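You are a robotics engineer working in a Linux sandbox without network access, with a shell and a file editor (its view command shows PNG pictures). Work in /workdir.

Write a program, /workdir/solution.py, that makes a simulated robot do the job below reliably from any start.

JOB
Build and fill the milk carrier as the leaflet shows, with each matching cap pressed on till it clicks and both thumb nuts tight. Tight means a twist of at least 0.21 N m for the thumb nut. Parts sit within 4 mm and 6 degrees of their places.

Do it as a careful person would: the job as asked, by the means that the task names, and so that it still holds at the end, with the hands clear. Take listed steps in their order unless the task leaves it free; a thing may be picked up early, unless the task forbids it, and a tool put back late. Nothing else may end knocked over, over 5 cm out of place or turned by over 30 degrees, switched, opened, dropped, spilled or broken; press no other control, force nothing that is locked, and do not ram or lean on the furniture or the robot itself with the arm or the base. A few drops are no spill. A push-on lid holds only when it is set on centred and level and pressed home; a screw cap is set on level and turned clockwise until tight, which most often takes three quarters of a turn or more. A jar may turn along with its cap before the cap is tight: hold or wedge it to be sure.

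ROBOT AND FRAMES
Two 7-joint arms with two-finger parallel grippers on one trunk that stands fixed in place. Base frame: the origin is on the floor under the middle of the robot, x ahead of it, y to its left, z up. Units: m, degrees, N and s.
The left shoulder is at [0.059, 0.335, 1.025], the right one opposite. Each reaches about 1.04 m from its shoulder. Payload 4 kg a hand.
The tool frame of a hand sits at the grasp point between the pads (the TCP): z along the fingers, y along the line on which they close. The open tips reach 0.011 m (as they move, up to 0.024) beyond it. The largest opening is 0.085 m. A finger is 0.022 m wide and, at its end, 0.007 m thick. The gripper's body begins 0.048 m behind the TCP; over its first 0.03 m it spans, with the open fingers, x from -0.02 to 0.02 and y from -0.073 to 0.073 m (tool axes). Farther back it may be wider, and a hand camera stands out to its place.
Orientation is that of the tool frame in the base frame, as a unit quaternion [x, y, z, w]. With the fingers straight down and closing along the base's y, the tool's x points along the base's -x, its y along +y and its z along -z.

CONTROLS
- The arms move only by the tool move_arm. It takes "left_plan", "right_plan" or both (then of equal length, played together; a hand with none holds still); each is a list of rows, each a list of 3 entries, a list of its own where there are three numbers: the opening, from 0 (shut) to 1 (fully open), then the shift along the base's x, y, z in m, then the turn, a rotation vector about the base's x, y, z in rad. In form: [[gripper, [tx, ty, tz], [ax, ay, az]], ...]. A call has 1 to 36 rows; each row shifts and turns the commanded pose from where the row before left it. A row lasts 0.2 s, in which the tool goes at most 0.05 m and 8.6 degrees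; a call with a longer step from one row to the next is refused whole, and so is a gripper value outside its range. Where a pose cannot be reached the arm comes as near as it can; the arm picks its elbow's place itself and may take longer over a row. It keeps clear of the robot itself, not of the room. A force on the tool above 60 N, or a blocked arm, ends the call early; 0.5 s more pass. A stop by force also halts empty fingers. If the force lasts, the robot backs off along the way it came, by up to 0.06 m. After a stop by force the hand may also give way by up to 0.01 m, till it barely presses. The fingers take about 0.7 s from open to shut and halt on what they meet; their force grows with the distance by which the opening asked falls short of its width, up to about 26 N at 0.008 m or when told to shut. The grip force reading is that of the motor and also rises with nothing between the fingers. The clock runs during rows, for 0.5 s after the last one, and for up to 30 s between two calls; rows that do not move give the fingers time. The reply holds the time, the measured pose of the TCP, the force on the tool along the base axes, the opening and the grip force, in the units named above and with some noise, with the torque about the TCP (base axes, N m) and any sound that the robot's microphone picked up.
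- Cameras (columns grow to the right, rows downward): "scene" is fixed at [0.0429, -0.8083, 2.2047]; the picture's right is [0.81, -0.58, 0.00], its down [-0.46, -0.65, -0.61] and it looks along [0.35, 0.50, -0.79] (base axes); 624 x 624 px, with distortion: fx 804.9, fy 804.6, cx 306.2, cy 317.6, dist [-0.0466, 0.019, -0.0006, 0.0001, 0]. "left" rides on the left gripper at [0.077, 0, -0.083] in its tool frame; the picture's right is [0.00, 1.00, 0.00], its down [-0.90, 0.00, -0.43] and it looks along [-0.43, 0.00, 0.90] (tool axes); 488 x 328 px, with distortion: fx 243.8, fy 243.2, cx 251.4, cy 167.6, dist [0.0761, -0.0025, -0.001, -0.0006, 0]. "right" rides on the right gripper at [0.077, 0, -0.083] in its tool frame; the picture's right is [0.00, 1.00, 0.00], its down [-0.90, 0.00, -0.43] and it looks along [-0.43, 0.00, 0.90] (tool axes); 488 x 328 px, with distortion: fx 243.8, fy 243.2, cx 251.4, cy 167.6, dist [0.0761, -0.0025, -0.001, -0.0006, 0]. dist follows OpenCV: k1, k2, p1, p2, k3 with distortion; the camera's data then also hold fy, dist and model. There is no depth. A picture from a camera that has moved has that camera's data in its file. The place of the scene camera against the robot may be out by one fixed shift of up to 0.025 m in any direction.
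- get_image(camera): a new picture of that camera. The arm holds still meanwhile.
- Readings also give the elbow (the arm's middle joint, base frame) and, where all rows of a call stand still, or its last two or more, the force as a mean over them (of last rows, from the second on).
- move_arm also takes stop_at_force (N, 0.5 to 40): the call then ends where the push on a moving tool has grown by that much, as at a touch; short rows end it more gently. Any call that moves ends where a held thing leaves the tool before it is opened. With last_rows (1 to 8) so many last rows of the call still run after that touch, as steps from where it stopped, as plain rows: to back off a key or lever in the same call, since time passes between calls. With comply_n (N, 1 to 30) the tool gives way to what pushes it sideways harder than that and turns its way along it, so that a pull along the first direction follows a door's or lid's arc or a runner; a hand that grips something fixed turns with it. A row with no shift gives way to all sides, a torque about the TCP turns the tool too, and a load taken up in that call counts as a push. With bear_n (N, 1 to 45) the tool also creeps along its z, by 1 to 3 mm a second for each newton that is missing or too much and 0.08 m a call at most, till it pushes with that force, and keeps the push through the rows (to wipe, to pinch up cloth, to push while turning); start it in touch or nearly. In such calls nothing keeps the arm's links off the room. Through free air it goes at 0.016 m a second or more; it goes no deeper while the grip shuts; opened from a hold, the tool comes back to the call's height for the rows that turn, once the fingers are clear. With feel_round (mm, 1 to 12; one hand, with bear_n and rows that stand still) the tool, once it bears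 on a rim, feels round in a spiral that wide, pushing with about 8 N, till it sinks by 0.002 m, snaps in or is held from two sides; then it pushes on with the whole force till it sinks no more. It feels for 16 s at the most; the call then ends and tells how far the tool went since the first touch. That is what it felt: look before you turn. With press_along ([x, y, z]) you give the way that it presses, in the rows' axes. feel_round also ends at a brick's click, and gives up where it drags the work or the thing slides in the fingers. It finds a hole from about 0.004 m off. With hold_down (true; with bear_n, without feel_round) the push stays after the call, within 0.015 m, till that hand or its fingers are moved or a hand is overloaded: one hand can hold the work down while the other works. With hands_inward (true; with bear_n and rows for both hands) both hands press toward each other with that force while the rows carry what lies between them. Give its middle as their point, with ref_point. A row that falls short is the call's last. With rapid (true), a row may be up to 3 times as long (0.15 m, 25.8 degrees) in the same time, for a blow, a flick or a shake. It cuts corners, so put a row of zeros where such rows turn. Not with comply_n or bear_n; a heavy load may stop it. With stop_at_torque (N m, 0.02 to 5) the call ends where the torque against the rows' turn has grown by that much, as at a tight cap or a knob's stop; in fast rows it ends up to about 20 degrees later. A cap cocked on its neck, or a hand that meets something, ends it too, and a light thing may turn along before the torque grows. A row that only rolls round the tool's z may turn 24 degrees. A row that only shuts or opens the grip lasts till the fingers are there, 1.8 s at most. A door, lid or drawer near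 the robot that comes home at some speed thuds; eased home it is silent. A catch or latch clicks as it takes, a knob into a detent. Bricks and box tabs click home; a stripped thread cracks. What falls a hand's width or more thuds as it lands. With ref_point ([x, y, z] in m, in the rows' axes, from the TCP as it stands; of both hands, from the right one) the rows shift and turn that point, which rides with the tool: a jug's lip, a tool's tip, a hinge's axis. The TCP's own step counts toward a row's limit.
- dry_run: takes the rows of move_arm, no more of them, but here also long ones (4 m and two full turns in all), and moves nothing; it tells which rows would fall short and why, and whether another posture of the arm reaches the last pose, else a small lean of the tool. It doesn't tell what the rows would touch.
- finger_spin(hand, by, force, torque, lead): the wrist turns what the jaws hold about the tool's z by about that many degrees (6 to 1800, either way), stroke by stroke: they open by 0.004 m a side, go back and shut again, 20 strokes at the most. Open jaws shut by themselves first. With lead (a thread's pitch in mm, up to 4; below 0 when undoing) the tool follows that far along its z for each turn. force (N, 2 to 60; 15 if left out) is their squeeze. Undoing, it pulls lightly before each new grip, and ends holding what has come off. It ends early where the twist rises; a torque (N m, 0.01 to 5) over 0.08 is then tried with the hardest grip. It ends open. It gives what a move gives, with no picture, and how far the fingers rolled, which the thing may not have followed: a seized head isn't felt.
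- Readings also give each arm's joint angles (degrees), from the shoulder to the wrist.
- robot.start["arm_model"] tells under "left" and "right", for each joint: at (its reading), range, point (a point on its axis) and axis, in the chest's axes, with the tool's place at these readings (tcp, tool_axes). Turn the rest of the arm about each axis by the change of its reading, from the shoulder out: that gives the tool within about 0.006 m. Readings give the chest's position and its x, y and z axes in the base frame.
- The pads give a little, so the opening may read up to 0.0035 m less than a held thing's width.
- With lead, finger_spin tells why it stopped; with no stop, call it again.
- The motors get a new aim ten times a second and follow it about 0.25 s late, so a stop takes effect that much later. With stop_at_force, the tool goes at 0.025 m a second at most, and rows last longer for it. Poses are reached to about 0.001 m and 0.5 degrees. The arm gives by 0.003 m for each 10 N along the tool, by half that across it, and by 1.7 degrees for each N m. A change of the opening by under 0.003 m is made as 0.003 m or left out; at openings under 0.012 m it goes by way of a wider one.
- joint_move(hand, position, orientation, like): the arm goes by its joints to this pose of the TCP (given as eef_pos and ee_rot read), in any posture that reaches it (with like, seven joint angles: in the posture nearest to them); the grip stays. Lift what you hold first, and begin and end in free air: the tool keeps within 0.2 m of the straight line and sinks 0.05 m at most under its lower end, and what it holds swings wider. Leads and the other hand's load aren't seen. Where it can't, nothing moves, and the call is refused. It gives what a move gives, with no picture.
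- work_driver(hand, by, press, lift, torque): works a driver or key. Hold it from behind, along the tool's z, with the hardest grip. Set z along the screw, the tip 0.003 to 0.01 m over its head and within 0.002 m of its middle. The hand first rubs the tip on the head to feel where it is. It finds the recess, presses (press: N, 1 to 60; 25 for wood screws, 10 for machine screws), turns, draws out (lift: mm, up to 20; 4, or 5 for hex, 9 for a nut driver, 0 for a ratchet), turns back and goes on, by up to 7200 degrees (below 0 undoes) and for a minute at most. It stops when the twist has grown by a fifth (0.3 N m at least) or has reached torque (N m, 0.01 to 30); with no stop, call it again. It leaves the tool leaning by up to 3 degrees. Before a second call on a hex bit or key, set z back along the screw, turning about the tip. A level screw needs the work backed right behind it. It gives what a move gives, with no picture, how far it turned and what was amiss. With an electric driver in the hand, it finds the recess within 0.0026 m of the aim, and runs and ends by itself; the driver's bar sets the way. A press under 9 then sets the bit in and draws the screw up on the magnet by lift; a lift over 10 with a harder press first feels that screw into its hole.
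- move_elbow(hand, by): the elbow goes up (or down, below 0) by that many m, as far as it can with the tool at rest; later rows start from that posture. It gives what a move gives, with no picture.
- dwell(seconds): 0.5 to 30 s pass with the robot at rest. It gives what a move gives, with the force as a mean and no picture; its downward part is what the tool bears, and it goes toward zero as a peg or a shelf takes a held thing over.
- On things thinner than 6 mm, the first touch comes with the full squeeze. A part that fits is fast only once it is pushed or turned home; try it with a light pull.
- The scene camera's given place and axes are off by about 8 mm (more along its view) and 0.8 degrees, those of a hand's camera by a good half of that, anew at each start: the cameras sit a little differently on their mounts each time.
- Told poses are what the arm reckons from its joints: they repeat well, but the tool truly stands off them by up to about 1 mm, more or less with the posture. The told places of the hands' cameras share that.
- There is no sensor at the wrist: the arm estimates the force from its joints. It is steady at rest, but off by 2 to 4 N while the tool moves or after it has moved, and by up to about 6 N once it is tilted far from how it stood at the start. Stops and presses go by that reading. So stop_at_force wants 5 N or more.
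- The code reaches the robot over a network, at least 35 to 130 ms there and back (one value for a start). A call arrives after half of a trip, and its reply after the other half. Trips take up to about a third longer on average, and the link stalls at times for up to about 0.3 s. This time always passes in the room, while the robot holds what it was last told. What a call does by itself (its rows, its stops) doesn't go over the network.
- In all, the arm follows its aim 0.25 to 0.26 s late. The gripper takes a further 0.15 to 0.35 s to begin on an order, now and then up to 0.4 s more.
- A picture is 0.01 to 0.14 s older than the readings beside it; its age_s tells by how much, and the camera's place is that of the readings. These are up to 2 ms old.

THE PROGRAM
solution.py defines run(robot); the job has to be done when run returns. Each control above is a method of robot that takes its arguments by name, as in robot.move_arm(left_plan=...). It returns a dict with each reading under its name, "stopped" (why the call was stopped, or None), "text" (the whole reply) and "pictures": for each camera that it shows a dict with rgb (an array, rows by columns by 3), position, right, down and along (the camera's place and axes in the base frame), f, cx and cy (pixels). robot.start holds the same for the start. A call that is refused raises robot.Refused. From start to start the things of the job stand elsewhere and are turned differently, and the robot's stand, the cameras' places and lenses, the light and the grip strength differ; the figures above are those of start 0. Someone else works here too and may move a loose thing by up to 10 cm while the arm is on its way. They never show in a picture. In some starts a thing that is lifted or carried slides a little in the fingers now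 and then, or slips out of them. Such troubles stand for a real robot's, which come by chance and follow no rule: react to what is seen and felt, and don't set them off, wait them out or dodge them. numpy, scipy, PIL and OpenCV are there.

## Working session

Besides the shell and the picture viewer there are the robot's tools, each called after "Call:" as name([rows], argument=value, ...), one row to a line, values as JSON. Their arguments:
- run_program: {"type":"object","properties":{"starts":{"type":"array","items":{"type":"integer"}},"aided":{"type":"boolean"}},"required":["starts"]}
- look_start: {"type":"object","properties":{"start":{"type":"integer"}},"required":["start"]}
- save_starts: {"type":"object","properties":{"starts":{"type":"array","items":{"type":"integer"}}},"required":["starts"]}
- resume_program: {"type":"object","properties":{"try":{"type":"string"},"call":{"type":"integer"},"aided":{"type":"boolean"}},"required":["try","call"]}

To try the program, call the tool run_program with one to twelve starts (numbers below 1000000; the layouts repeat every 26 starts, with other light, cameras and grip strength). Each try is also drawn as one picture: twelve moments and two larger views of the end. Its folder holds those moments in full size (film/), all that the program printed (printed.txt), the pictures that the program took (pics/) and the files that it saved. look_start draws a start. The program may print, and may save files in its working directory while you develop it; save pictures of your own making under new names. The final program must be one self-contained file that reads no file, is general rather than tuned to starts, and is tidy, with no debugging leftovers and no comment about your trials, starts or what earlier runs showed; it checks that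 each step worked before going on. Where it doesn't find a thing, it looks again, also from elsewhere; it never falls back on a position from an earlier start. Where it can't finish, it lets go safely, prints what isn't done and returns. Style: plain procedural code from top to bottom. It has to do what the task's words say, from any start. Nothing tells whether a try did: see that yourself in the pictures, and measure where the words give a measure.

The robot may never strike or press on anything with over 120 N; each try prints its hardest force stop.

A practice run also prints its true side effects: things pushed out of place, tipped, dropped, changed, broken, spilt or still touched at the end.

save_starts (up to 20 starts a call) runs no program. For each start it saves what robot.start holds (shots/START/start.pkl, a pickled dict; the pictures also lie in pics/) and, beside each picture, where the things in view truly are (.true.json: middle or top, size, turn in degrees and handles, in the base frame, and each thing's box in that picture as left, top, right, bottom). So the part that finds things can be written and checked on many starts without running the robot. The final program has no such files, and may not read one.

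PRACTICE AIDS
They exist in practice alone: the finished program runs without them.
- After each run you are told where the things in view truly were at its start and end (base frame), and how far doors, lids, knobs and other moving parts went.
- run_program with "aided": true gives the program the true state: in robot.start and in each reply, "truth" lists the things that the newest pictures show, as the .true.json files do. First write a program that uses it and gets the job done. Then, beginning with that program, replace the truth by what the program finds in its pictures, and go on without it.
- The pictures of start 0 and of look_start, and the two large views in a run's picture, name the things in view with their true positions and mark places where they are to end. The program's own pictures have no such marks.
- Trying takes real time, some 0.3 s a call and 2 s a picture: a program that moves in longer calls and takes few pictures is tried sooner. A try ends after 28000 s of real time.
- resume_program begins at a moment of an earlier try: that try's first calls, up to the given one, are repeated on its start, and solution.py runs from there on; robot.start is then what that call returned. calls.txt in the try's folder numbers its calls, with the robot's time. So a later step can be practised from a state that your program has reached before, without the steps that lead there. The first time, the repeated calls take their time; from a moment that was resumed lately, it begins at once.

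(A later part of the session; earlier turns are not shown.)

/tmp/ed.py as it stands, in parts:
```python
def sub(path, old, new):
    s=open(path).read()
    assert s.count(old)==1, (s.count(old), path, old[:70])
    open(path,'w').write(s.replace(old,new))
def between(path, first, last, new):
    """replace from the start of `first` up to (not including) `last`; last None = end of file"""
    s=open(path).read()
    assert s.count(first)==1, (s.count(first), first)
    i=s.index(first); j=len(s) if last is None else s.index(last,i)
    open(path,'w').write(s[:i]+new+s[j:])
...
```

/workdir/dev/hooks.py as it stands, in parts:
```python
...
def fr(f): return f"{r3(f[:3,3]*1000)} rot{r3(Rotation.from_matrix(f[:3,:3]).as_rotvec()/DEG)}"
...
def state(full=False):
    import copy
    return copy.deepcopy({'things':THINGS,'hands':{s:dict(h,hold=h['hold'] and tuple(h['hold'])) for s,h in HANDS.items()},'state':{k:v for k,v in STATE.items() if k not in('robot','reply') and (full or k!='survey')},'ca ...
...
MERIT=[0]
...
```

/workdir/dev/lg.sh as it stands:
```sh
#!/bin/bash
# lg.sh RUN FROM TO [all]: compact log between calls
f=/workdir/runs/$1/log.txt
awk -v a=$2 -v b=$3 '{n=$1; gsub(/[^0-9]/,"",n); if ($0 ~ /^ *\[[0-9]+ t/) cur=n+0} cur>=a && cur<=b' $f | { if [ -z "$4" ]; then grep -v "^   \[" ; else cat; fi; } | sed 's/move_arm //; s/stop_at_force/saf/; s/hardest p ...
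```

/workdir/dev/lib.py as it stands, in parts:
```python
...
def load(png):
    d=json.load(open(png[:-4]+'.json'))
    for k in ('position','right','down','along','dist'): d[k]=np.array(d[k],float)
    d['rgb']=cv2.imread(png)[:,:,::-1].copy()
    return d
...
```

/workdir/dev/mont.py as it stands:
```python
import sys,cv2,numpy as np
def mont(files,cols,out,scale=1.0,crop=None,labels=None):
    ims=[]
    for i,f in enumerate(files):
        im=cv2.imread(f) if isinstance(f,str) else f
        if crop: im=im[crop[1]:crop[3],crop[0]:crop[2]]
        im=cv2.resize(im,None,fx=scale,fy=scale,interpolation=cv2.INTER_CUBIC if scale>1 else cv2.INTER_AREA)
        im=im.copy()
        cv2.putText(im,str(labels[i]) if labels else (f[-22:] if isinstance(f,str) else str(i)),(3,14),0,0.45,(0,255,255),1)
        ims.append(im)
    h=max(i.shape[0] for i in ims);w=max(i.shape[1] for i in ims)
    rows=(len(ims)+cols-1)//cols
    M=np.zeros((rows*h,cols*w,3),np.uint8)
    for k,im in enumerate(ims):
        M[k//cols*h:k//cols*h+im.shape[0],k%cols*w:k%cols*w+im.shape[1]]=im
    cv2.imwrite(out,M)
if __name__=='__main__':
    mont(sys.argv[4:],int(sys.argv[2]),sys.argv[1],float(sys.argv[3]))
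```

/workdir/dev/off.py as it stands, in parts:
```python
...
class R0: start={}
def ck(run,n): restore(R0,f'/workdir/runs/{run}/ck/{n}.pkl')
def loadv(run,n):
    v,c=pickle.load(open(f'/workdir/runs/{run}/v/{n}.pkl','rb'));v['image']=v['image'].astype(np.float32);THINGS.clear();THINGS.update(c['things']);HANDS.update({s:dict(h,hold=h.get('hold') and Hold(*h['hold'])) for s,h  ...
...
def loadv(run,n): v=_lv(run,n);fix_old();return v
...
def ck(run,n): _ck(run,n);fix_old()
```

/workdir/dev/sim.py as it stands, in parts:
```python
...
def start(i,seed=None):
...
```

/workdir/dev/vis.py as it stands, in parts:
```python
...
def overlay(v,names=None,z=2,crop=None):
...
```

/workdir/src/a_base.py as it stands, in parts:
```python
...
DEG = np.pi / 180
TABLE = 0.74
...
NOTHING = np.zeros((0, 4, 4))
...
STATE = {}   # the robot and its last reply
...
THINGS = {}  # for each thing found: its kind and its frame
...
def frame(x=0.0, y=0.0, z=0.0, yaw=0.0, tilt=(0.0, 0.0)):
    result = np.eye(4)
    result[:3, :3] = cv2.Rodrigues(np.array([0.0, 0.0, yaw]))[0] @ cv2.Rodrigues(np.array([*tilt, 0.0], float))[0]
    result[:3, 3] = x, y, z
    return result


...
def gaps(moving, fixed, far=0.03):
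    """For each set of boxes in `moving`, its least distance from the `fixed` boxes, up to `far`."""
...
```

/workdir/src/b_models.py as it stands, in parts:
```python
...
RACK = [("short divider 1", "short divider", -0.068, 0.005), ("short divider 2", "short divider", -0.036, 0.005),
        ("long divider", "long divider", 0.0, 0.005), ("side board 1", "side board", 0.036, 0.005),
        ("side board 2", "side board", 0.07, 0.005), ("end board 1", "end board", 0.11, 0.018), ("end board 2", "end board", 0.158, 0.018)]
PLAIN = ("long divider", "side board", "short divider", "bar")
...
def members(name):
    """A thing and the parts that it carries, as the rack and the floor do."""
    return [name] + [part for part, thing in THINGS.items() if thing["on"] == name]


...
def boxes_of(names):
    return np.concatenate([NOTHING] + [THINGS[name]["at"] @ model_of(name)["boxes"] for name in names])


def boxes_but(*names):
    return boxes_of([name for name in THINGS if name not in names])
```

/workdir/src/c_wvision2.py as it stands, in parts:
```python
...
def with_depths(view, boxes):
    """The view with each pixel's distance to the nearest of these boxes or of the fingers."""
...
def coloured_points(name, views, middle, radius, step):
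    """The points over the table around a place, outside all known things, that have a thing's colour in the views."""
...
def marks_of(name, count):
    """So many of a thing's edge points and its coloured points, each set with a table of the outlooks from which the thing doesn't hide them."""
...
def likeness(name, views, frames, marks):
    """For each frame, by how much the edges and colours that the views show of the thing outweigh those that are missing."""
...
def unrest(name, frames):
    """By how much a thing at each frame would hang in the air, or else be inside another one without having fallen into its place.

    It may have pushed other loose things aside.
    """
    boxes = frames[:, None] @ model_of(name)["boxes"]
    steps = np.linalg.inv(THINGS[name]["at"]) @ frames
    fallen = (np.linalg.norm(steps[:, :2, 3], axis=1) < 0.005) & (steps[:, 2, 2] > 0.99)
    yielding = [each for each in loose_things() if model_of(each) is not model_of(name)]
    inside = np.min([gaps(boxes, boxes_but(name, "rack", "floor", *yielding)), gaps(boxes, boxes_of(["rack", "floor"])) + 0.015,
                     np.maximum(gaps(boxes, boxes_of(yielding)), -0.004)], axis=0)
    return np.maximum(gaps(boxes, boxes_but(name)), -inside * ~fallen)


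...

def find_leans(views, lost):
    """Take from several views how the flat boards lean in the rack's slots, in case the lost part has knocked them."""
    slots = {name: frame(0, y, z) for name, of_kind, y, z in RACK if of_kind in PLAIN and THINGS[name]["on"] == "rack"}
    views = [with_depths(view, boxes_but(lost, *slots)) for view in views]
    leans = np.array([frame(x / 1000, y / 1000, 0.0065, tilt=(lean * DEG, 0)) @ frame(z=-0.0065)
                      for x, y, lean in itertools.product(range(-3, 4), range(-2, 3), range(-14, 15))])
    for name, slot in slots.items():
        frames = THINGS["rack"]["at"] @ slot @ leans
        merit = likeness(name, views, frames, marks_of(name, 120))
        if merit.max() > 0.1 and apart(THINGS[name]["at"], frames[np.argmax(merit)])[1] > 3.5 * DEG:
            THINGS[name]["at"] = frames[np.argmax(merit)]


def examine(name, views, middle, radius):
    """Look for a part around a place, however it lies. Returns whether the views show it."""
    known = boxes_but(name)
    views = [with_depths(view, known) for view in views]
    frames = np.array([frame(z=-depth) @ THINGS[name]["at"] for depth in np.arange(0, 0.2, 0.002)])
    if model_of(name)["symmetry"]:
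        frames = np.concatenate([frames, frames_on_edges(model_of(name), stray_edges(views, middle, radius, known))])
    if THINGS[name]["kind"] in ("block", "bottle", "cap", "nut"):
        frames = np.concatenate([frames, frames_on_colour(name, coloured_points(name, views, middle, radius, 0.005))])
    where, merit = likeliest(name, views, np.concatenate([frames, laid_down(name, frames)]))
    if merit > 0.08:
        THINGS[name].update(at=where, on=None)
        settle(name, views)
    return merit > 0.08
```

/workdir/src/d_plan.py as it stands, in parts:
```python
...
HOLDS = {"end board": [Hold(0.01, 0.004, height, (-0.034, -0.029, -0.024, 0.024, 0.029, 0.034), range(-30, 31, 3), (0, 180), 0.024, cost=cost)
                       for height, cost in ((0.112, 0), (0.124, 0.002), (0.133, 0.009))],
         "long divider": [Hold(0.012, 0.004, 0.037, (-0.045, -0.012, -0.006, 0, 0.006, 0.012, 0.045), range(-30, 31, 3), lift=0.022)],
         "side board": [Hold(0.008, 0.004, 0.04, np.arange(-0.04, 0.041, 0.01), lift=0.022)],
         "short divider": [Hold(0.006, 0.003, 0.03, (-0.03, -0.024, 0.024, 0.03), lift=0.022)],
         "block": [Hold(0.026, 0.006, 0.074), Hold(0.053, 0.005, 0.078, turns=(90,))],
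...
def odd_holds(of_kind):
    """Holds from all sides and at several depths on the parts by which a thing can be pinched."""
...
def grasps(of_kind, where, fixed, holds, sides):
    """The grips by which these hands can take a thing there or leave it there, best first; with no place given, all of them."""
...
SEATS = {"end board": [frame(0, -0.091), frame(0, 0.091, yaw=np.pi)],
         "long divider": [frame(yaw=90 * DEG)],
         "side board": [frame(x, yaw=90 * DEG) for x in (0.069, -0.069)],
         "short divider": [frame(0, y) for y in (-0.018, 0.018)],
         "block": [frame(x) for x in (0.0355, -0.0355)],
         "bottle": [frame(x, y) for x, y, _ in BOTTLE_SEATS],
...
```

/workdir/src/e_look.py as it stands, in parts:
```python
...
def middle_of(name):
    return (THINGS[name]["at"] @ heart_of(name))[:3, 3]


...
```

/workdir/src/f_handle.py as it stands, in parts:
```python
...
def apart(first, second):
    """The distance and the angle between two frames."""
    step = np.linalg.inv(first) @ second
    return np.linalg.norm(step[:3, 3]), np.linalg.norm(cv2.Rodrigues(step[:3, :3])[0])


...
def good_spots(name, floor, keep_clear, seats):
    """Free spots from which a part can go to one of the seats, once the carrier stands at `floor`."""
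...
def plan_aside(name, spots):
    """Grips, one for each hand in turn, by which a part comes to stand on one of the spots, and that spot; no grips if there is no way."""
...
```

View /tmp/m.png

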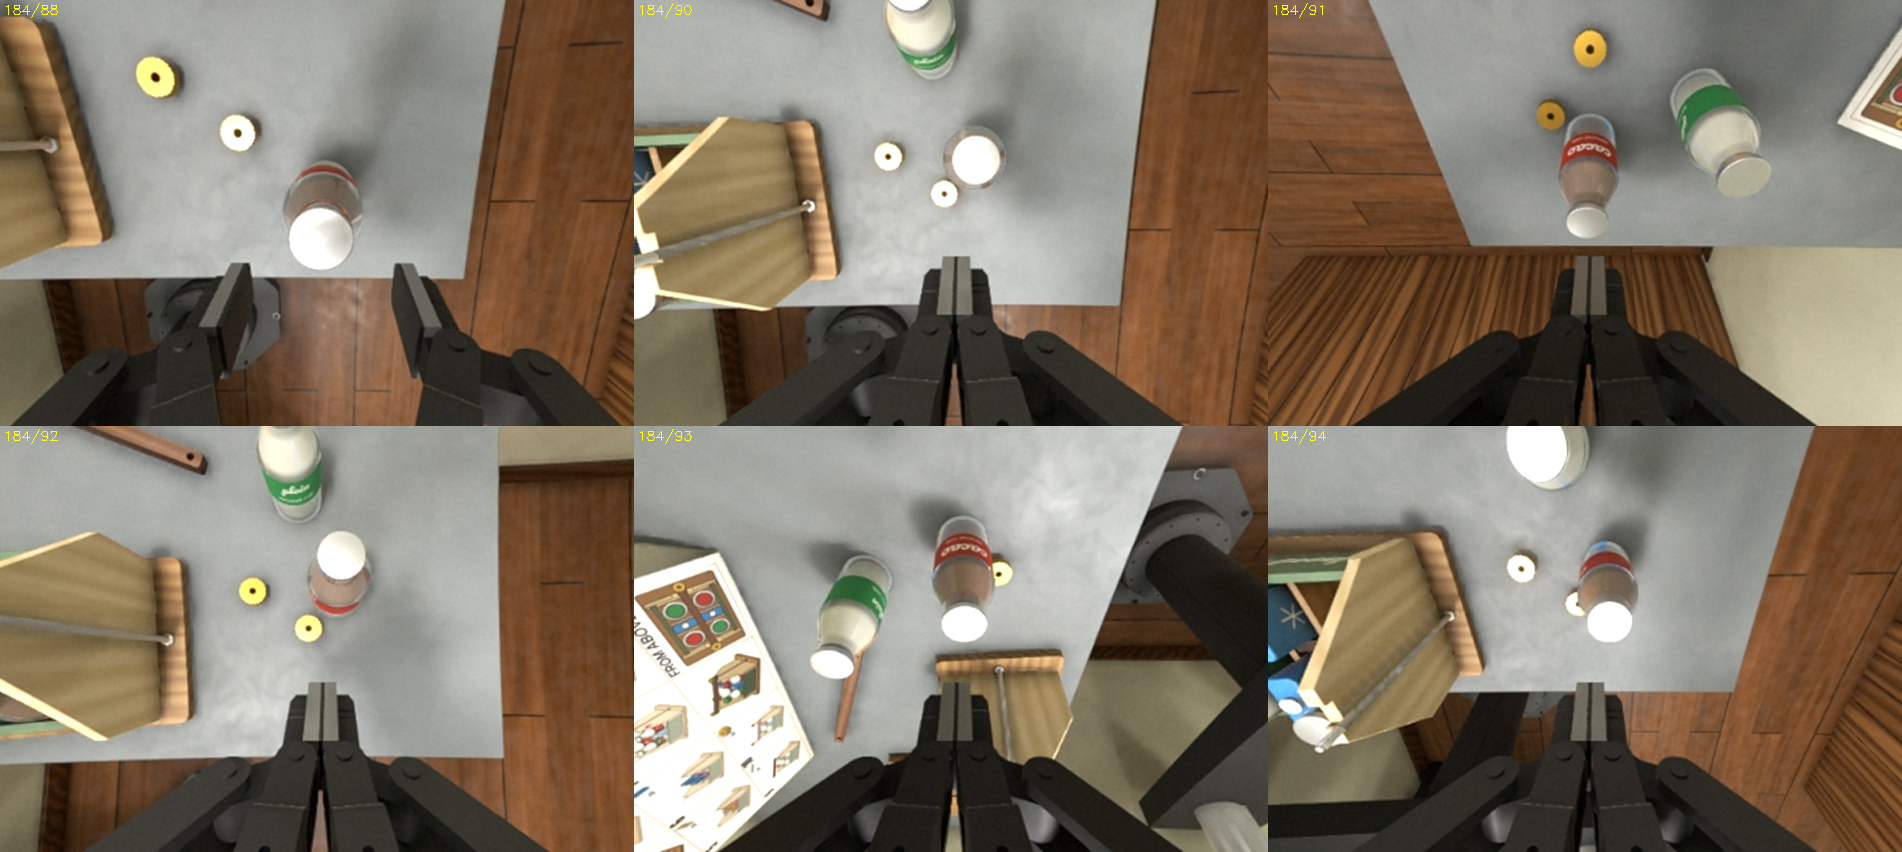

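```bash
cd /workdir && cat > /tmp/t1.py <<'EOF'
exec(open('/workdir/dev/off.py').read())
run='039_start184'
views=[loadv(run,n) for n in range(90,95)]
name='bottle 2'
print(THINGS[name]['paint'],THINGS[name]['at'])
known=boxes_but(name)
vs=[with_depths(v,known) for v in views]
true=frame(0.662,-0.349,TABLE)
g=np.array([frame(x,y)@true for x in np.arange(-.004,.0041,.001) for y in np.arange(-.004,.0041,.001)])
many=marks_of(name,250)
m=likeness(name,vs,g,many);print(m.max(),g[np.argmax(m)][:3,3]);b=g[np.argmax(m)][None]
for v in vs:
    print(likeness(name,[v],b,many),likeness(name,[v],b,(many[0],many[1],[])))
print('unrest',unrest(name,b))
pts=coloured_points(name,vs,np.array([.666,-.337,.78]),0.16,0.005);print(len(pts),pts.mean(0) if len(pts) else 0)
print(THINGS['nut 1']['at'][:3,3],THINGS['nut 2']['at'][:3,3])
print(examine(name,views,np.array([.666,-.337,.78]),0.16),MERIT,fr(THINGS[name]['at']))
EOF
OMP_NUM_THREADS=1 python3 /tmp/t1.py; cat dev/head.py
```

```text
red [[ 0.971  -0.2391 -0.0013  0.6666]
 [ 0.2391  0.971   0.0008 -0.3371]
 [ 0.0011 -0.0011  1.      0.7908]
 [ 0.      0.      0.      1.    ]]
0.1657093043136652 [ 0.662 -0.349  0.74 ]
[0.1393] [0.1393]
[0.2257] [0.1923]
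[0.1507] [0.1507]
[0.2015] [0.2015]
[0.1114] [0.1947]
unrest [0.001]
84 [ 0.6062 -0.4809  0.8931]
[ 0.6635 -0.2595  0.74  ] [ 0.6234 -0.3191  0.74  ]
False [np.float64(0.012800462743444641)] [666.6, -337.1, 790.8] rot[-0.1, -0.1, 13.8]
import glob
_keep=globals().get('run')
for _f in sorted(glob.glob('/workdir/src/*.py'))+['/workdir/dev/hooks.py']: exec(compile(open(_f).read(),_f,'exec'))
run=_keep
```

```bash
cd /workdir && bash dev/lg.sh 039_start185 170 290 | cut -c1-200 | grep -v "steered\|part \[" | head -70; tail -30 runs/039_start185/trace.txt
```

```text
[170 t316 p47] align floor [47] 0.003 share 0.78 d [0,0,0] rot[0,0,0]
[170 t316 p47] align end board 2 [47] 0.003 share 0.72 d [0,0,0] rot[0,0,-0.1]
[171 t317 p47] CHECKPOINT 171 seated end board
[171 t317 p47] SEAT long divider [0,0,0] rot[0,0,90]
[171 t317 p47] TAKE long divider left 16.7 grip [-13.3,0,61.6] rot[179.9,0,4.7] to [604.9,-69.4,756] rot[0,0,-86.1]
[175 t325 p49] align rack [49] 0.003 share 0.76 d [-0.3,0.3,0] rot[0,0,0.1]
[178 t331 p49] took True
[178 t331 p49] route 3.2s
[179 t337 p49] DROPPED long divider [670.1,164.4,879.2] rot[4.3,-6.5,-2.9] floor [604.9,-69.4,756] rot[0,0,3.9] None
[180 t338 p49] CHECKPOINT 180 dropped
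[197 t360 p55] LOOKED long divider True merit 0.18 [640.4,154.3,763.4] rot[11.9,121.4,121.4] views 51 55 21s
[197 t360 p55] SET ASIDE long divider
[197 t360 p55] plan aside long divider ['left','right'] 8s
[197 t360 p55] TAKE long divider left -2 grip [79.5,16.3,30] rot[0,-127.3,127.3] to pass
[201 t392 p57] align long divider [57] 0.003 share 0.82 d [0,0,0.7] rot[0,0.6,0]
[204 t398 p57] took True
[204 t398 p57] HAND OVER long divider right at [687.8,-164.6,873.7] rot[48.5,5.4,27.4] grip [-18.3,0,61.6] rot[178.5,0,23.5]
[216 t425 p58] handed True
[216 t425 p58] PUT DOWN [665,-499,740] rot[0,0,0]
[225 t447 p60] align long divider [60] 0.003 share 0.76 d [-0.5,0.5,0] rot[0,0,0.2]
[226 t448 p60] CHECKPOINT 226 aside
[226 t448 p60] TAKE long divider right 15.1 grip [-41.2,0,61.7] rot[179.4,0,-14.1] to [604.9,-69.4,756] rot[0,0,93.9]
[230 t452 p62] align long divider [62] 0.003 share 0.74 d [0.3,-0.3,0] rot[0,0,0]
[233 t457 p62] took True
[237 t472 p63] align floor [63] 0.003 share 0.86 d [0.8,0.2,0] rot[0,0,-0.3]
[243 t477 p64] align floor [64] 0.003 share 0.91 d [0,-0.9,0] rot[0,0,0.2]
[250 t489 p65] align floor [65] 0.003 share 0.85 d [-0.2,0,0] rot[0,0,-0.1]
[250 t489 p65] align long divider [65] 0.003 share 0.85 d [0,-0.1,0] rot[0,0,-0.1]
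[251 t490 p65] CHECKPOINT 251 seated long divider
[251 t490 p65] SEAT side board [69,0,0] rot[0,0,90]
[251 t490 p65] SET ASIDE side board 1
[251 t490 p65] plan aside side board 1 [] 0s
[251 t490 p65] SET ASIDE cap 4
[251 t490 p65] plan aside cap 4 ['left'] 1s
[251 t490 p65] TAKE cap 4 left 13.8 grip [-5.4,-5.4,26.8] rot[-157.2,-65.1,-27.7] to [864.7,401,740] rot[0,0,-45]
[256 t502 p67] align cap 4 [67] 0.003 share 0.95 d [-0.3,0.2,0] rot[0,0,0]
[259 t507 p67] took True
[259 t507 p67] PUT DOWN [864.7,401,740] rot[0,0,-45]
[282 t539 p69] align cap 4 [69] 0.003 share 0.91 d [1,0.5,0] rot[0,0,0]
[283 t540 p69] CHECKPOINT 283 aside
[283 t540 p69] plan aside side board 1 [] 0s
[283 t540 p69] TROUBLE the side board could not be moved to a better place
[283 t540 p69] CHECKPOINT 283 trouble
[285 t548 p69] CHECKPOINT 285 room
[285 t548 p69] SEAT side board [69,0,0] rot[0,0,90]
[285 t548 p69] SET ASIDE side board 1
[285 t548 p69] plan aside side board 1 [] 0s
[285 t548 p69] TROUBLE the side board could not be moved to a better place
[285 t548 p69] CHECKPOINT 285 trouble
[286 t551 p69] CHECKPOINT 286 room
[286 t551 p69] SEAT side board [69,0,0] rot[0,0,90]
[286 t551 p69] SET ASIDE side board 1
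[286 t551 p69] plan aside side board 1 [] 0s
[286 t551 p69] TROUBLE the side board could not be moved to a better place
[286 t551 p69] CHECKPOINT 286 trouble
[287 t554 p69] CHECKPOINT 287 room
[287 t554 p69] SEAT side board [69,0,0] rot[0,0,90]
[287 t554 p69] SET ASIDE side board 1
[287 t554 p69] plan aside side board 1 [] 0s
[287 t554 p69] TROUBLE the side board could not be moved to a better place
[287 t554 p69] CHECKPOINT 287 trouble
  File "solution.py", line 2649, in g
    r=f(*a,**k)
  File "solution.py", line 2157, in set_aside
    raise Trouble(f"the {THINGS[name]['kind']} could not be moved to a better place")
  File "solution.py", line 2724, in _tr
    print('TROUBLE',CALLS[0],str(a[0])[:70]);log('TROUBLE',a[0]);open('trace.txt','a').write(''.join(traceback.format_stack()[-14:]));checkpoint('trouble')
  File "<frozen runpy>", line 203, in _run_module_as_main
  File "<frozen runpy>", line 88, in _run_code
  File "solution.py", line 2737, in run
    guarded(_run,robot)
  File "solution.py", line 2679, in guarded
    try: f(*a);return True
  File "solution.py", line 2587, in run
    build()
  File "solution.py", line 2710, in g
    try: return f(*a)
  File "solution.py", line 2545, in build
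    seat_part(*step)
  File "solution.py", line 2649, in g
    r=f(*a,**k)
  File "solution.py", line 2517, in seat_part
    set_aside(name, THINGS["floor"]["at"], seats=[np.linalg.inv(THINGS["floor"]["at"]) @ where @ seat])
  File "solution.py", line 2649, in g
    r=f(*a,**k)
  File "solution.py", line 2157, in set_aside
    raise Trouble(f"the {THINGS[name]['kind']} could not be moved to a better place")
  File "solution.py", line 2724, in _tr
    print('TROUBLE',CALLS[0],str(a[0])[:70]);log('TROUBLE',a[0]);open('trace.txt','a').write(''.join(traceback.format_stack()[-14:]));checkpoint('trouble')
```

```bash
cd /workdir && cat > /tmp/t2.py <<'EOF'
exec(open('/workdir/dev/off.py').read())
run='039_start185'
loadv(run,69)
for n in members('rack'): print(n,fr(np.linalg.inv(THINGS['rack']['at'])@THINGS[n]['at']))
ims=[]
for n in (51,52,53,54,55,57):
    v=loadv(run,n)
    if n<57:
        c=pickle.load(open(f'/workdir/runs/{run}/v/56.pkl','rb'))[1];THINGS.update(c['things'])
    ims.append(overlay(v,[x for x in THINGS if THINGS[x]['kind'] in PLAIN],1.3))
mont(ims,3,'/tmp/m.png',1)
EOF
OMP_NUM_THREADS=1 python3 /tmp/t2.py
```

```text
rack [0.0, 0.0, 0.0] rot[0.0, 0.0, -0.0]
short divider 1 [-0.0, -68.0, 5.0] rot[0.0, 0.0, -0.0]
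short divider 2 [0.0, -32.6, 5.1] rot[12.0, -0.0, 0.0]
side board 1 [-0.0, 34.9, 5.1] rot[-10.0, -0.0, -0.0]
side board 2 [0.0, 70.0, 5.0] rot[0.0, 0.0, -0.0]
```

View /tmp/m.png

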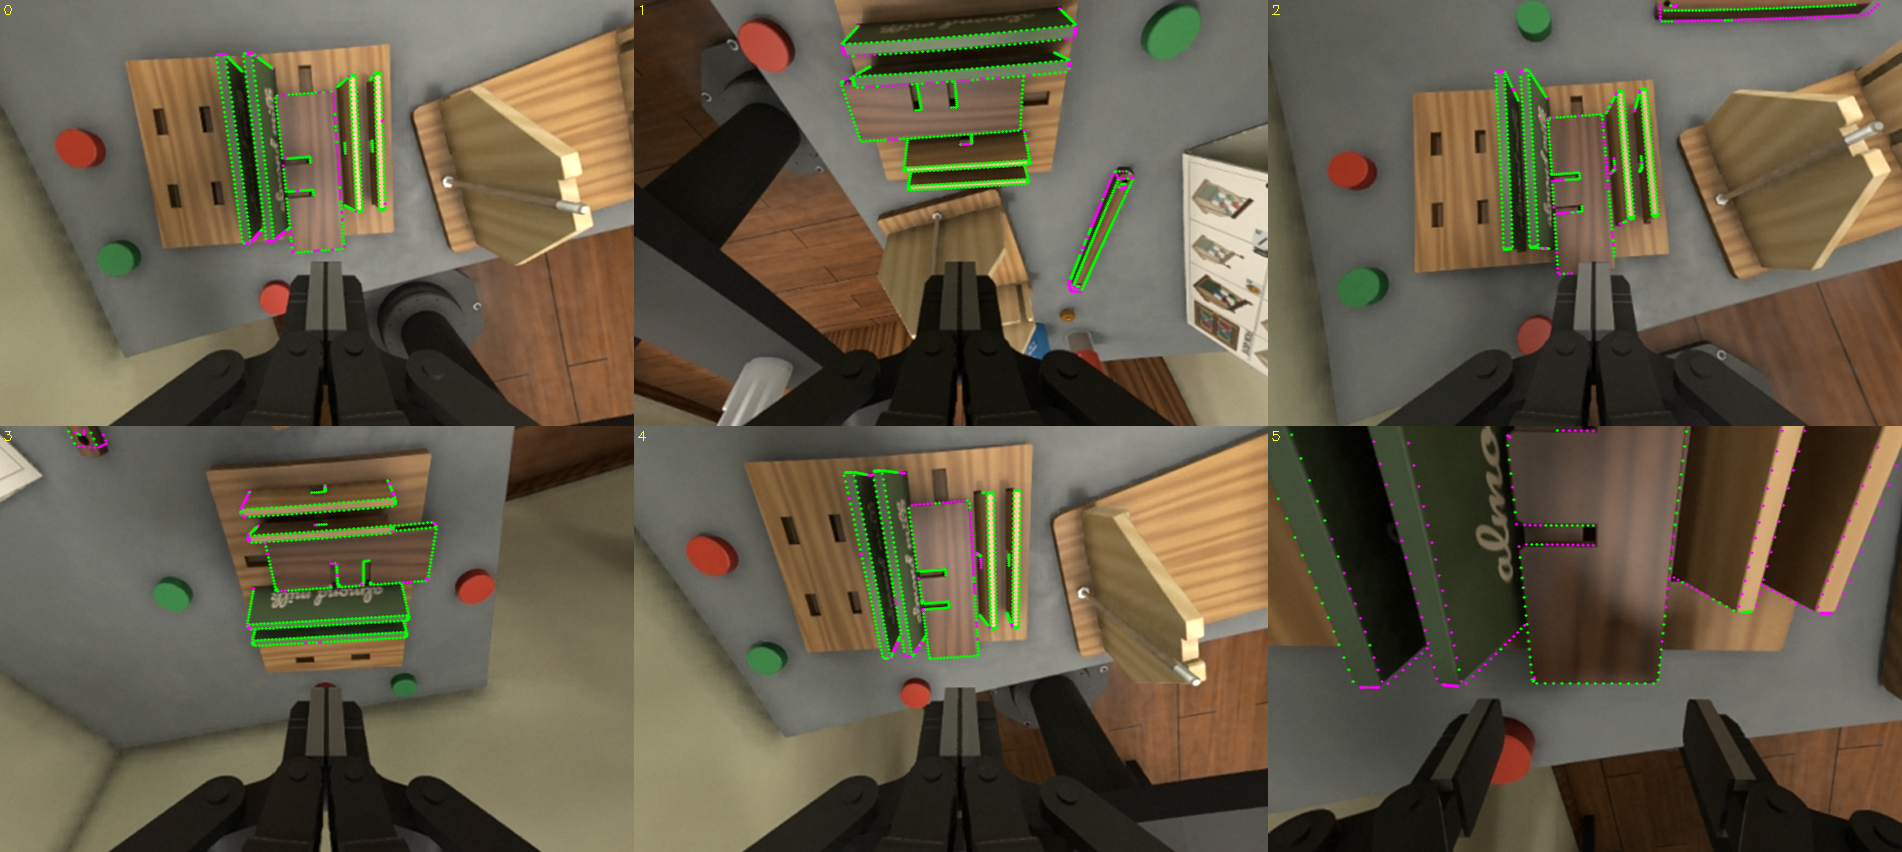

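```bash
cd /workdir && cat dev/inject.py; cat dev/wrapper.py; cat > /tmp/t3.py <<'EOF'
exec(open('/workdir/dev/off.py').read())
run='039_start177'
ims=[]
for ns,k in (((58,59,60),63),((63,64,65),68)):
  for n in ns:
    v=loadv(run,n)
    c=pickle.load(open(f'/workdir/runs/{run}/v/{k}.pkl','rb'))[1];THINGS.update(c['things'])
    ims.append(overlay(v,['end board 1'],1.3))
mont(ims,3,'/tmp/m.png',1)
EOF
OMP_NUM_THREADS=1 python3 /tmp/t3.py; ls runs/*/set*.pkl | wc -l; grep -h LOOKED runs/03[3-9]*/log.txt | awk '{print $5,$6,$7,$8,$9,$10}' | sort | uniq -c | sort -k2 | head -70
```

```text
# deliberate releases during carries, to practise the recovery
INJ={'due':False}
def release_on(side,path,rows):
    hand=HANDS[side];rows=min(rows,len(path)-1);full=np.vstack([hand['aim'],path[:rows+3]]);plan_=rows_for(side,full)
    w=max(hand['hold'].width+0.005,0.0125)
    for r in plan_[rows-1:]: r[0]=w/WIDEST
    take_reply(STATE['robot'].move_arm(**{side+'_plan':plan_}));hand['aim']=read_pose(side);name=hand['holds']
    THINGS[name]['at']=frame_of(full[min(rows+1,len(full)-1)])@hand['grip'];hand['holds']=None;hand['opening']=w
    raise Dropped(name,side)
_follow=follow
def follow(side,path):
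    if INJ['due'] and HANDS[side]['holds']:
        INJ['due']=False;release_on(side,path,int(INJDICE.integers(3,13)))
    return _follow(side,path)
INJDICE=np.random.default_rng(0)
def seed_from(robot):
    global INJDICE
    INJDICE=np.random.default_rng(int(abs(robot.start['pictures']['scene']['position'][0])*1e6))
_run=run
def run(robot):
    robot=Spy(robot)
    if robot.start.get('clock',0)>1:
        begin(robot);restore(robot,open('/workdir/dev/resume.txt').read().strip());globals()['begin']=lambda r:None
        STATE.setdefault('clicks',0);STATE.setdefault('wall',THINGS['table']['at'])
        _ch=clear_hands
        def first(): globals()['clear_hands']=_ch
        globals()['clear_hands']=first
        if len(members('floor'))>1: globals()['make_room']=lambda:None
    guarded(_run,robot)
    print(CALLS,PICS,round(time.process_time()),'wall',round(MINWALL[0],2),'jm',CPU.get('joint_move',0))
128
      1 bar 1 False merit 0.06 [803.8,
      1 bar 1 False merit 0.08 [747.5,
      1 bar 1 False merit 0.08 [803.8,
      1 bar 1 True merit 0.10 [602.4,
      1 bar 1 True merit 0.12 [747.5,
      1 bar 1 True merit 0.13 [696.3,
      4 bottle 2 False merit 0.00 [666.6,
     16 bottle 2 False merit 0.01 [666.6,
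      2 bottle 2 False merit 0.02 [666.6,
      1 bottle 2 False merit 0.03 [666.6,
      3 bottle 2 False merit 0.04 [666.6,
      1 bottle 2 False merit 0.05 [666.6,
      1 bottle 2 False merit 0.07 [666.6,
      1 bottle 2 True merit 0.12 [809.9,
      1 bottle 2 True merit 0.15 [809.2,
      1 bottle 3 True merit 0.19 [889.4,
      1 bottle 4 False merit -0.01 [632.0,
      1 bottle 4 True merit 0.14 [621.9,
      1 bottle 4 True merit 0.21 [622.3,
      1 cap 2 True merit 0.19 [369.1,
      1 cap 2 True merit 0.21 [368.8,
      1 cap 3 True merit 0.18 [684.7,
      1 cap 3 True merit 0.19 [824.3,
      1 cap 3 True merit 0.20 [726.4,
      1 cap 4 True merit 0.17 [593.9,
      1 end board 1 False merit 0.07
      1 end board 1 True merit 0.08
      1 end board 1 True merit 0.10
     24 end board 1 True merit 0.11
      1 end board 1 True merit 0.20
      1 end board 2 True merit 0.23
      1 end board 2 True merit 0.28
      1 end board 2 True merit 0.29
      1 long divider True merit 0.18 [640.4,
      1 long divider True merit 0.19 [604.1,
      1 long divider True merit 0.20 [730.4,
      1 long divider True merit 0.21 [730.4,
      1 nut 1 False merit 0.03 [837.5,
      1 nut 1 False merit 0.05 [837.5,
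      1 nut 1 True merit 0.14 [620.9,
      1 nut 1 True merit 0.22 [556.6,
      1 nut 1 True merit 0.23 [559.3,
      1 nut 1 True merit 0.27 [836.7,
      1 nut 2 True merit 0.23 [565.5,
      1 nut 2 True merit 0.24 [607.7,
      1 nut 2 True merit 0.25 [592.2,
      1 nut 2 True merit 0.26 [606.9,
      1 short divider 1 True merit 0.30
      1 short divider 2 True merit 0.35
      1 side board 1 True merit 0.27
      1 side board 1 True merit 0.31
      1 side board 2 True merit 0.30
```

View /tmp/m.png

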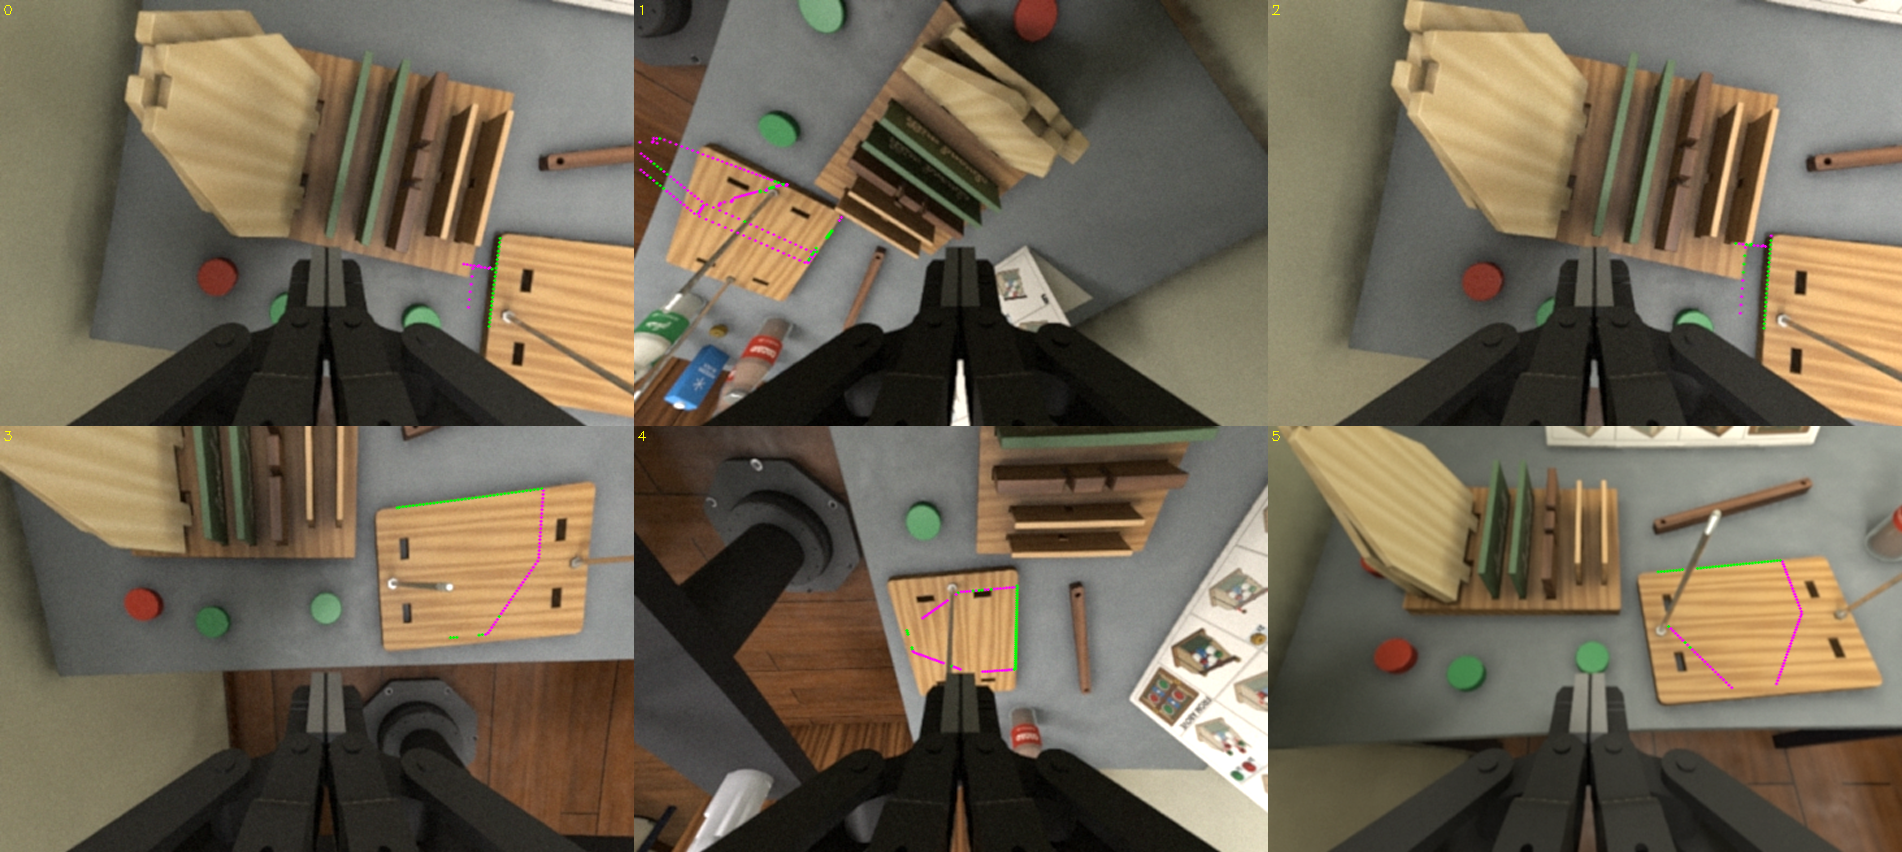

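```bash
cd /workdir && cat dev/ed.py && cat > /tmp/e1.py <<'EOF'
exec(open('/workdir/dev/ed.py').read())
H='/workdir/src/c_wvision2.py'
sub(H,'''gaps(boxes, boxes_of(["rack", "floor"])) + 0.015,
''','''gaps(boxes, boxes_of(["rack", "floor"])) + slotted,
''')
sub(H,'''    yielding = [each''','''    slotted = 0.015 * (np.abs(frames[:, 2, 1]) < 0.65)
    yielding = [each''')
between(H,'def find_leans','def examine','''def find_leans(views, lost):
    """Take from several views how the boards lean in the rack's slots, in case the lost part has knocked them."""
    slots = {name: (y, z) for name, _, y, z in RACK if THINGS[name]["on"] == "rack" and name != lost}
    views = [with_depths(view, boxes_but(lost, *slots)) for view in views]
    for name, (y, z) in slots.items():
        frames = THINGS["rack"]["at"] @ [frame(dx / 1000, y + dy / 1000, 0.0115 + 0.0002 * abs(lean) * (z > 0.01), tilt=(lean * DEG, 0)) @ frame(z=z - 0.0115)
                                         for dx, dy, lean in itertools.product(range(-3, 4), range(-2, 3), np.arange(-16, 16.1, 0.5))]
        merit = likeness(name, views, frames, marks_of(name, 120))
        if merit.max() > 0.1 and apart(THINGS[name]["at"], frames[np.argmax(merit)])[1] > 2.7 * DEG:
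            THINGS[name]["at"] = frames[np.argmax(merit)]


''')
EOF
python3 /tmp/e1.py; cat > /tmp/t4.py <<'EOF'
exec(open('/workdir/dev/off.py').read())
run='039_start177';name='end board 1'
for ns in (range(45,50),range(58,63)):
    views=[loadv(run,n) for n in ns]
    loadv(run,45)
    t=time.time()
    _l=likeness
    def likeness(n,*a):
        m=_l(n,*a);print(n,m.max().round(3),end='; ');return m
    find_leans(views,name);print(time.time()-t);likeness=_l
    for n in members('rack'): print(n,fr(np.linalg.inv(THINGS['rack']['at'])@THINGS[n]['at']))
    print(examine(name,views,middle_of(name)*[1,1,0]+[0,0,.82],0.16),MERIT,fr(np.linalg.inv(THINGS['rack']['at'])@THINGS[name]['at']),time.time()-t)
    if ns[0]==45:
        ims=[overlay(v,['end board 1','end board 2'],1.3) for v in views];mont(ims,3,'/tmp/m.png',1)
        pickle.dump(state(),open('/tmp/s177.pkl','wb'))
EOF
OMP_NUM_THREADS=1 python3 /tmp/t4.py
```

```text
def sub(path, old, new):
    s=open(path).read()
    assert s.count(old)==1, (s.count(old), path, old[:70])
    open(path,'w').write(s.replace(old,new))
def between(path, first, last, new):
    """replace from the start of `first` up to (not including) `last`; last None = end of file"""
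    s=open(path).read()
    assert s.count(first)==1, (s.count(first), first)
    i=s.index(first); j=len(s) if last is None else s.index(last,i)
    open(path,'w').write(s[:i]+new+s[j:])
A,B,C,D,E,F,G=['/workdir/src/'+n+'.py' for n in 'a_base b_models c_vision d_plan e_look f_handle g_build'.split()]
short divider 1 0.208; short divider 2 0.207; long divider 0.164; side board 1 0.311; side board 2 0.292; end board 2 0.111; 6.424581527709961
rack [-0.0, 0.0, 0.0] rot[0.0, 0.0, -0.0]
short divider 1 [-0.0, -68.0, 5.0] rot[0.0, 0.0, -0.0]
short divider 2 [-0.0, -36.0, 5.0] rot[0.0, 0.0, -0.0]
long divider [-0.0, 0.0, 5.0] rot[0.0, 0.0, -0.0]
side board 1 [-0.0, 36.0, 5.0] rot[0.0, 0.0, -0.0]
side board 2 [-0.0, 70.0, 5.0] rot[0.0, 0.0, -0.0]
end board 2 [-0.0, 160.4, 20.3] rot[-12.0, 0.0, 0.0]
True [np.float64(0.28385736636964837)] [-14.4, 115.2, 30.7] rot[-24.8, 0.1, -0.3] 32.458284854888916
short divider 1 0.22; short divider 2 0.219; long divider 0.168; side board 1 0.308; side board 2 0.312; end board 2 0.118; 6.438635587692261
rack [-0.0, 0.0, 0.0] rot[0.0, 0.0, -0.0]
short divider 1 [-0.0, -68.0, 5.0] rot[0.0, 0.0, -0.0]
short divider 2 [-0.0, -36.0, 5.0] rot[0.0, 0.0, -0.0]
long divider [-0.0, 0.0, 5.0] rot[0.0, 0.0, -0.0]
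side board 1 [-0.0, 36.0, 5.0] rot[0.0, 0.0, -0.0]
side board 2 [-0.0, 70.0, 5.0] rot[0.0, 0.0, -0.0]
end board 2 [0.0, 159.4, 20.3] rot[-12.5, 0.0, -0.0]
True [np.float64(0.2824129563884131)] [-14.3, 115.2, 30.5] rot[-24.8, 0.0, -0.1] 37.17336440086365
```

View /tmp/m.png

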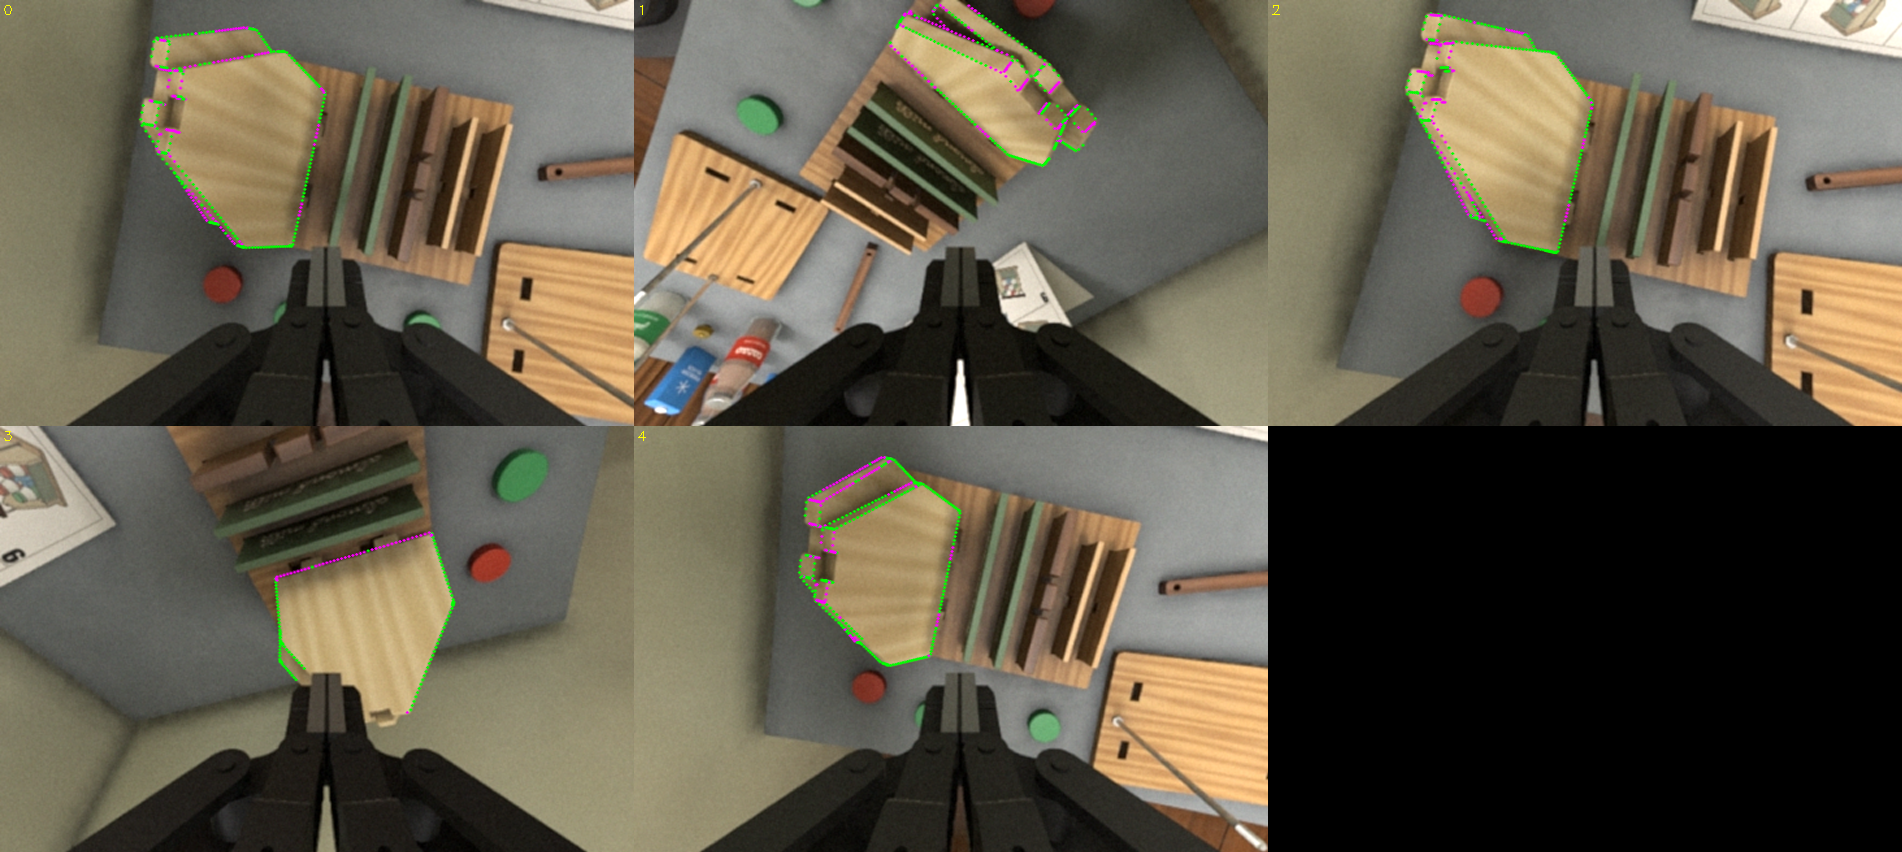

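```bash
cd /workdir && cat > /tmp/t5.py <<'EOF'
exec(open('/workdir/dev/off.py').read())
ck('039_start177',134)
c=pickle.load(open('/tmp/s177.pkl','rb'));THINGS.update(c['things'])
R0.start=pickle.load(open('/workdir/shots/21/start.pkl','rb')) if os.path.exists('/workdir/shots/21/start.pkl') else {}
for name in ('end board 1','end board 2'):
    t=time.time()
    H=odd_holds('end board')
    g=grasps('end board',THINGS[name]['at'],boxes_but(name),HOLDS['end board']+H,STATE['sides'])
    print(name,len(H),len(g),time.time()-t)
    for x in g[:8]: print(round(x['merit']*1000,1),x['side'],x['hold'].width,x['hold'].height,fr(x['grip']))
name='end board 1'
t=time.time()
chain,spot=plan_aside(name,good_spots(name,THINGS['floor']['at'],NOTHING,SEATS['end board'][:1]))
print([(c['side'],fr(c['grip'])) for c in chain],spot is not None and fr(spot),time.time()-t)
EOF
OMP_NUM_THREADS=1 python3 /tmp/t5.py; cat dev/sim3.py | head -80
```

```text
end board 1 232 12 1.468735694885254
2.0 left 0.016 0.154 [-94.1, 3.0, 47.7] rot[155.9, 0.0, 90.0]
1.8 left 0.016 0.154 [-94.1, 3.0, 32.9] rot[155.9, 0.0, 90.0]
1.3 left 0.016 0.154 [-94.1, 3.0, 47.7] rot[0.0, 120.0, 0.0]
1.0 left 0.016 0.154 [-94.1, 3.0, 32.9] rot[0.0, 120.0, 0.0]
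0.5 left 0.016 0.14200000000000002 [-82.1, 3.0, 32.9] rot[155.9, 0.0, 90.0]
0.0 left 0.016 0.154 [-94.1, 3.0, 62.4] rot[155.9, 0.0, 90.0]
-0.3 left 0.016 0.14200000000000002 [-82.1, 3.0, 32.9] rot[0.0, 120.0, 0.0]
-0.7 left 0.016 0.154 [-94.1, 3.0, 62.4] rot[0.0, 120.0, 0.0]
end board 2 232 0 1.4121828079223633
[('left', '[-94.1, 3.0, 47.7] rot[0.0, 120.0, 0.0]')] [563.7, 400.9, 752.0] rot[0.0, 0.0, 59.9] 6.247905492782593
# odd poses in the kinematic sim: python3 dev/sim3.py first step count [kinds]
import sys;A3=sys.argv[1:];sys.argv=['x','-'];exec(open('/workdir/dev/sim.py').read())
import copy
ORDER=['end board','long divider','side board','short divider','block','bottle','cap','bar','nut']
def fast_forward(kind,rng):
    g=working_place();set_frame('floor',g)
    for n in loose_things():
        if gaps(boxes_of([n])[None],finished(g))[0]<0.005: THINGS[n]['at']=free_spots(n,finished(g))[0]
    for step in steps():
        k,seat=step[:2];paint=step[2] if len(step)>2 else None;base=step[3] if len(step)>3 else 'floor'
        names=[n for n in named(k) if THINGS[n]['on']!='floor' and THINGS[n].get('paint')==paint]
        if k==kind and (rng.random()<0.5 or sum(THINGS[n]['on']!='floor' for n in named(k))==1): return names[0],step
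        THINGS[names[0]].update(at=THINGS[base]['at']@seat,on='floor')
def drop(name,rng):
    k=THINGS[name]['kind'];a=THINGS[name]['at'][:2,3];b=THINGS['floor']['at'][:2,3];T=np.linalg.inv(THINGS['table']['at'])
    tilts={'cap':[(180,0)],'nut':[(180,0),(180,0),(38,0)],'block':[(90,0),(90,0),(0,90)],'bottle':[(90,0)],'bar':[(90,0)]}.get(k,[(90,0),(-90,0)])
    tilt=np.array(tilts[rng.integers(len(tilts))])*DEG;yaw0=yaw_of(THINGS[name]['at'])
    for j in range(3000):
        p=a+(b-a)*rng.random()+rng.normal(size=2)*(0.03+j*0.00003);yaw=yaw0+rng.normal()*0.5 if k not in LOOSE or k=='bar' else rng.uniform(0,6.28)
        F=frame(*p,0,yaw,tilt)@np.linalg.inv(heart_of(name))
        for h,sup in ((TABLE,None),(TABLE+0.016,'floor'),(TABLE+0.018,'rack')):
            F[2,3]+=h-lowest_of(F@model_of(name)['boxes'])
            if sup and clear_of(np.array([[*p,h-0.005]]),boxes_of([sup])[:1])[0]>-0.004: continue
            if gaps((frame(z=0.001)@F@model_of(name)['boxes'])[None],boxes_but(name))[0]>0.0005 and placed(T,[*p,0])[0]>0.04:
                THINGS[name].update(at=F,on=None,doubts=1);return f"{r3(tilt/DEG,0)} {sup}"
r3=lambda x,n=1:np.round(np.asarray(x,float),n).tolist()
wrap('hand_over',lambda n,t:NOTES.append(f"HO{t['side'][0]}z{(t['meeting'][2,3]-TABLE)*100:.0f}"))
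for j in ([int(a) for a in A3[0].split(',') if a] if ',' in A3[0] else range(int(A3[0]),int(A3[2]),int(A3[1]))):
    rng=np.random.default_rng(j);kind=ORDER[j%9];i=(j*7+j//9)%26;start(i);name,step=fast_forward(kind,rng);how=drop(name,rng);NOTES.clear();t=time.process_time();res='ok'
    try: seat_part(*step)
    except Trouble as e:
        res=f'TROUBLE {e} {[f.name for f in traceback.extract_tb(sys.exc_info()[2])][-3:]}';pickle.dump((THINGS,name),open(f'/tmp/simfail{j}.pkl','wb'))
    print(j,'L',i,name,how,res,f"{time.process_time()-t:.0f}s",'calls',COUNT.get('calls'),'jm',COUNT.get('jm',0),*[f'{k} {v}' for k,v in WORST.items()],'|',' '.join(dict.fromkeys(NOTES)),flush=True)
```

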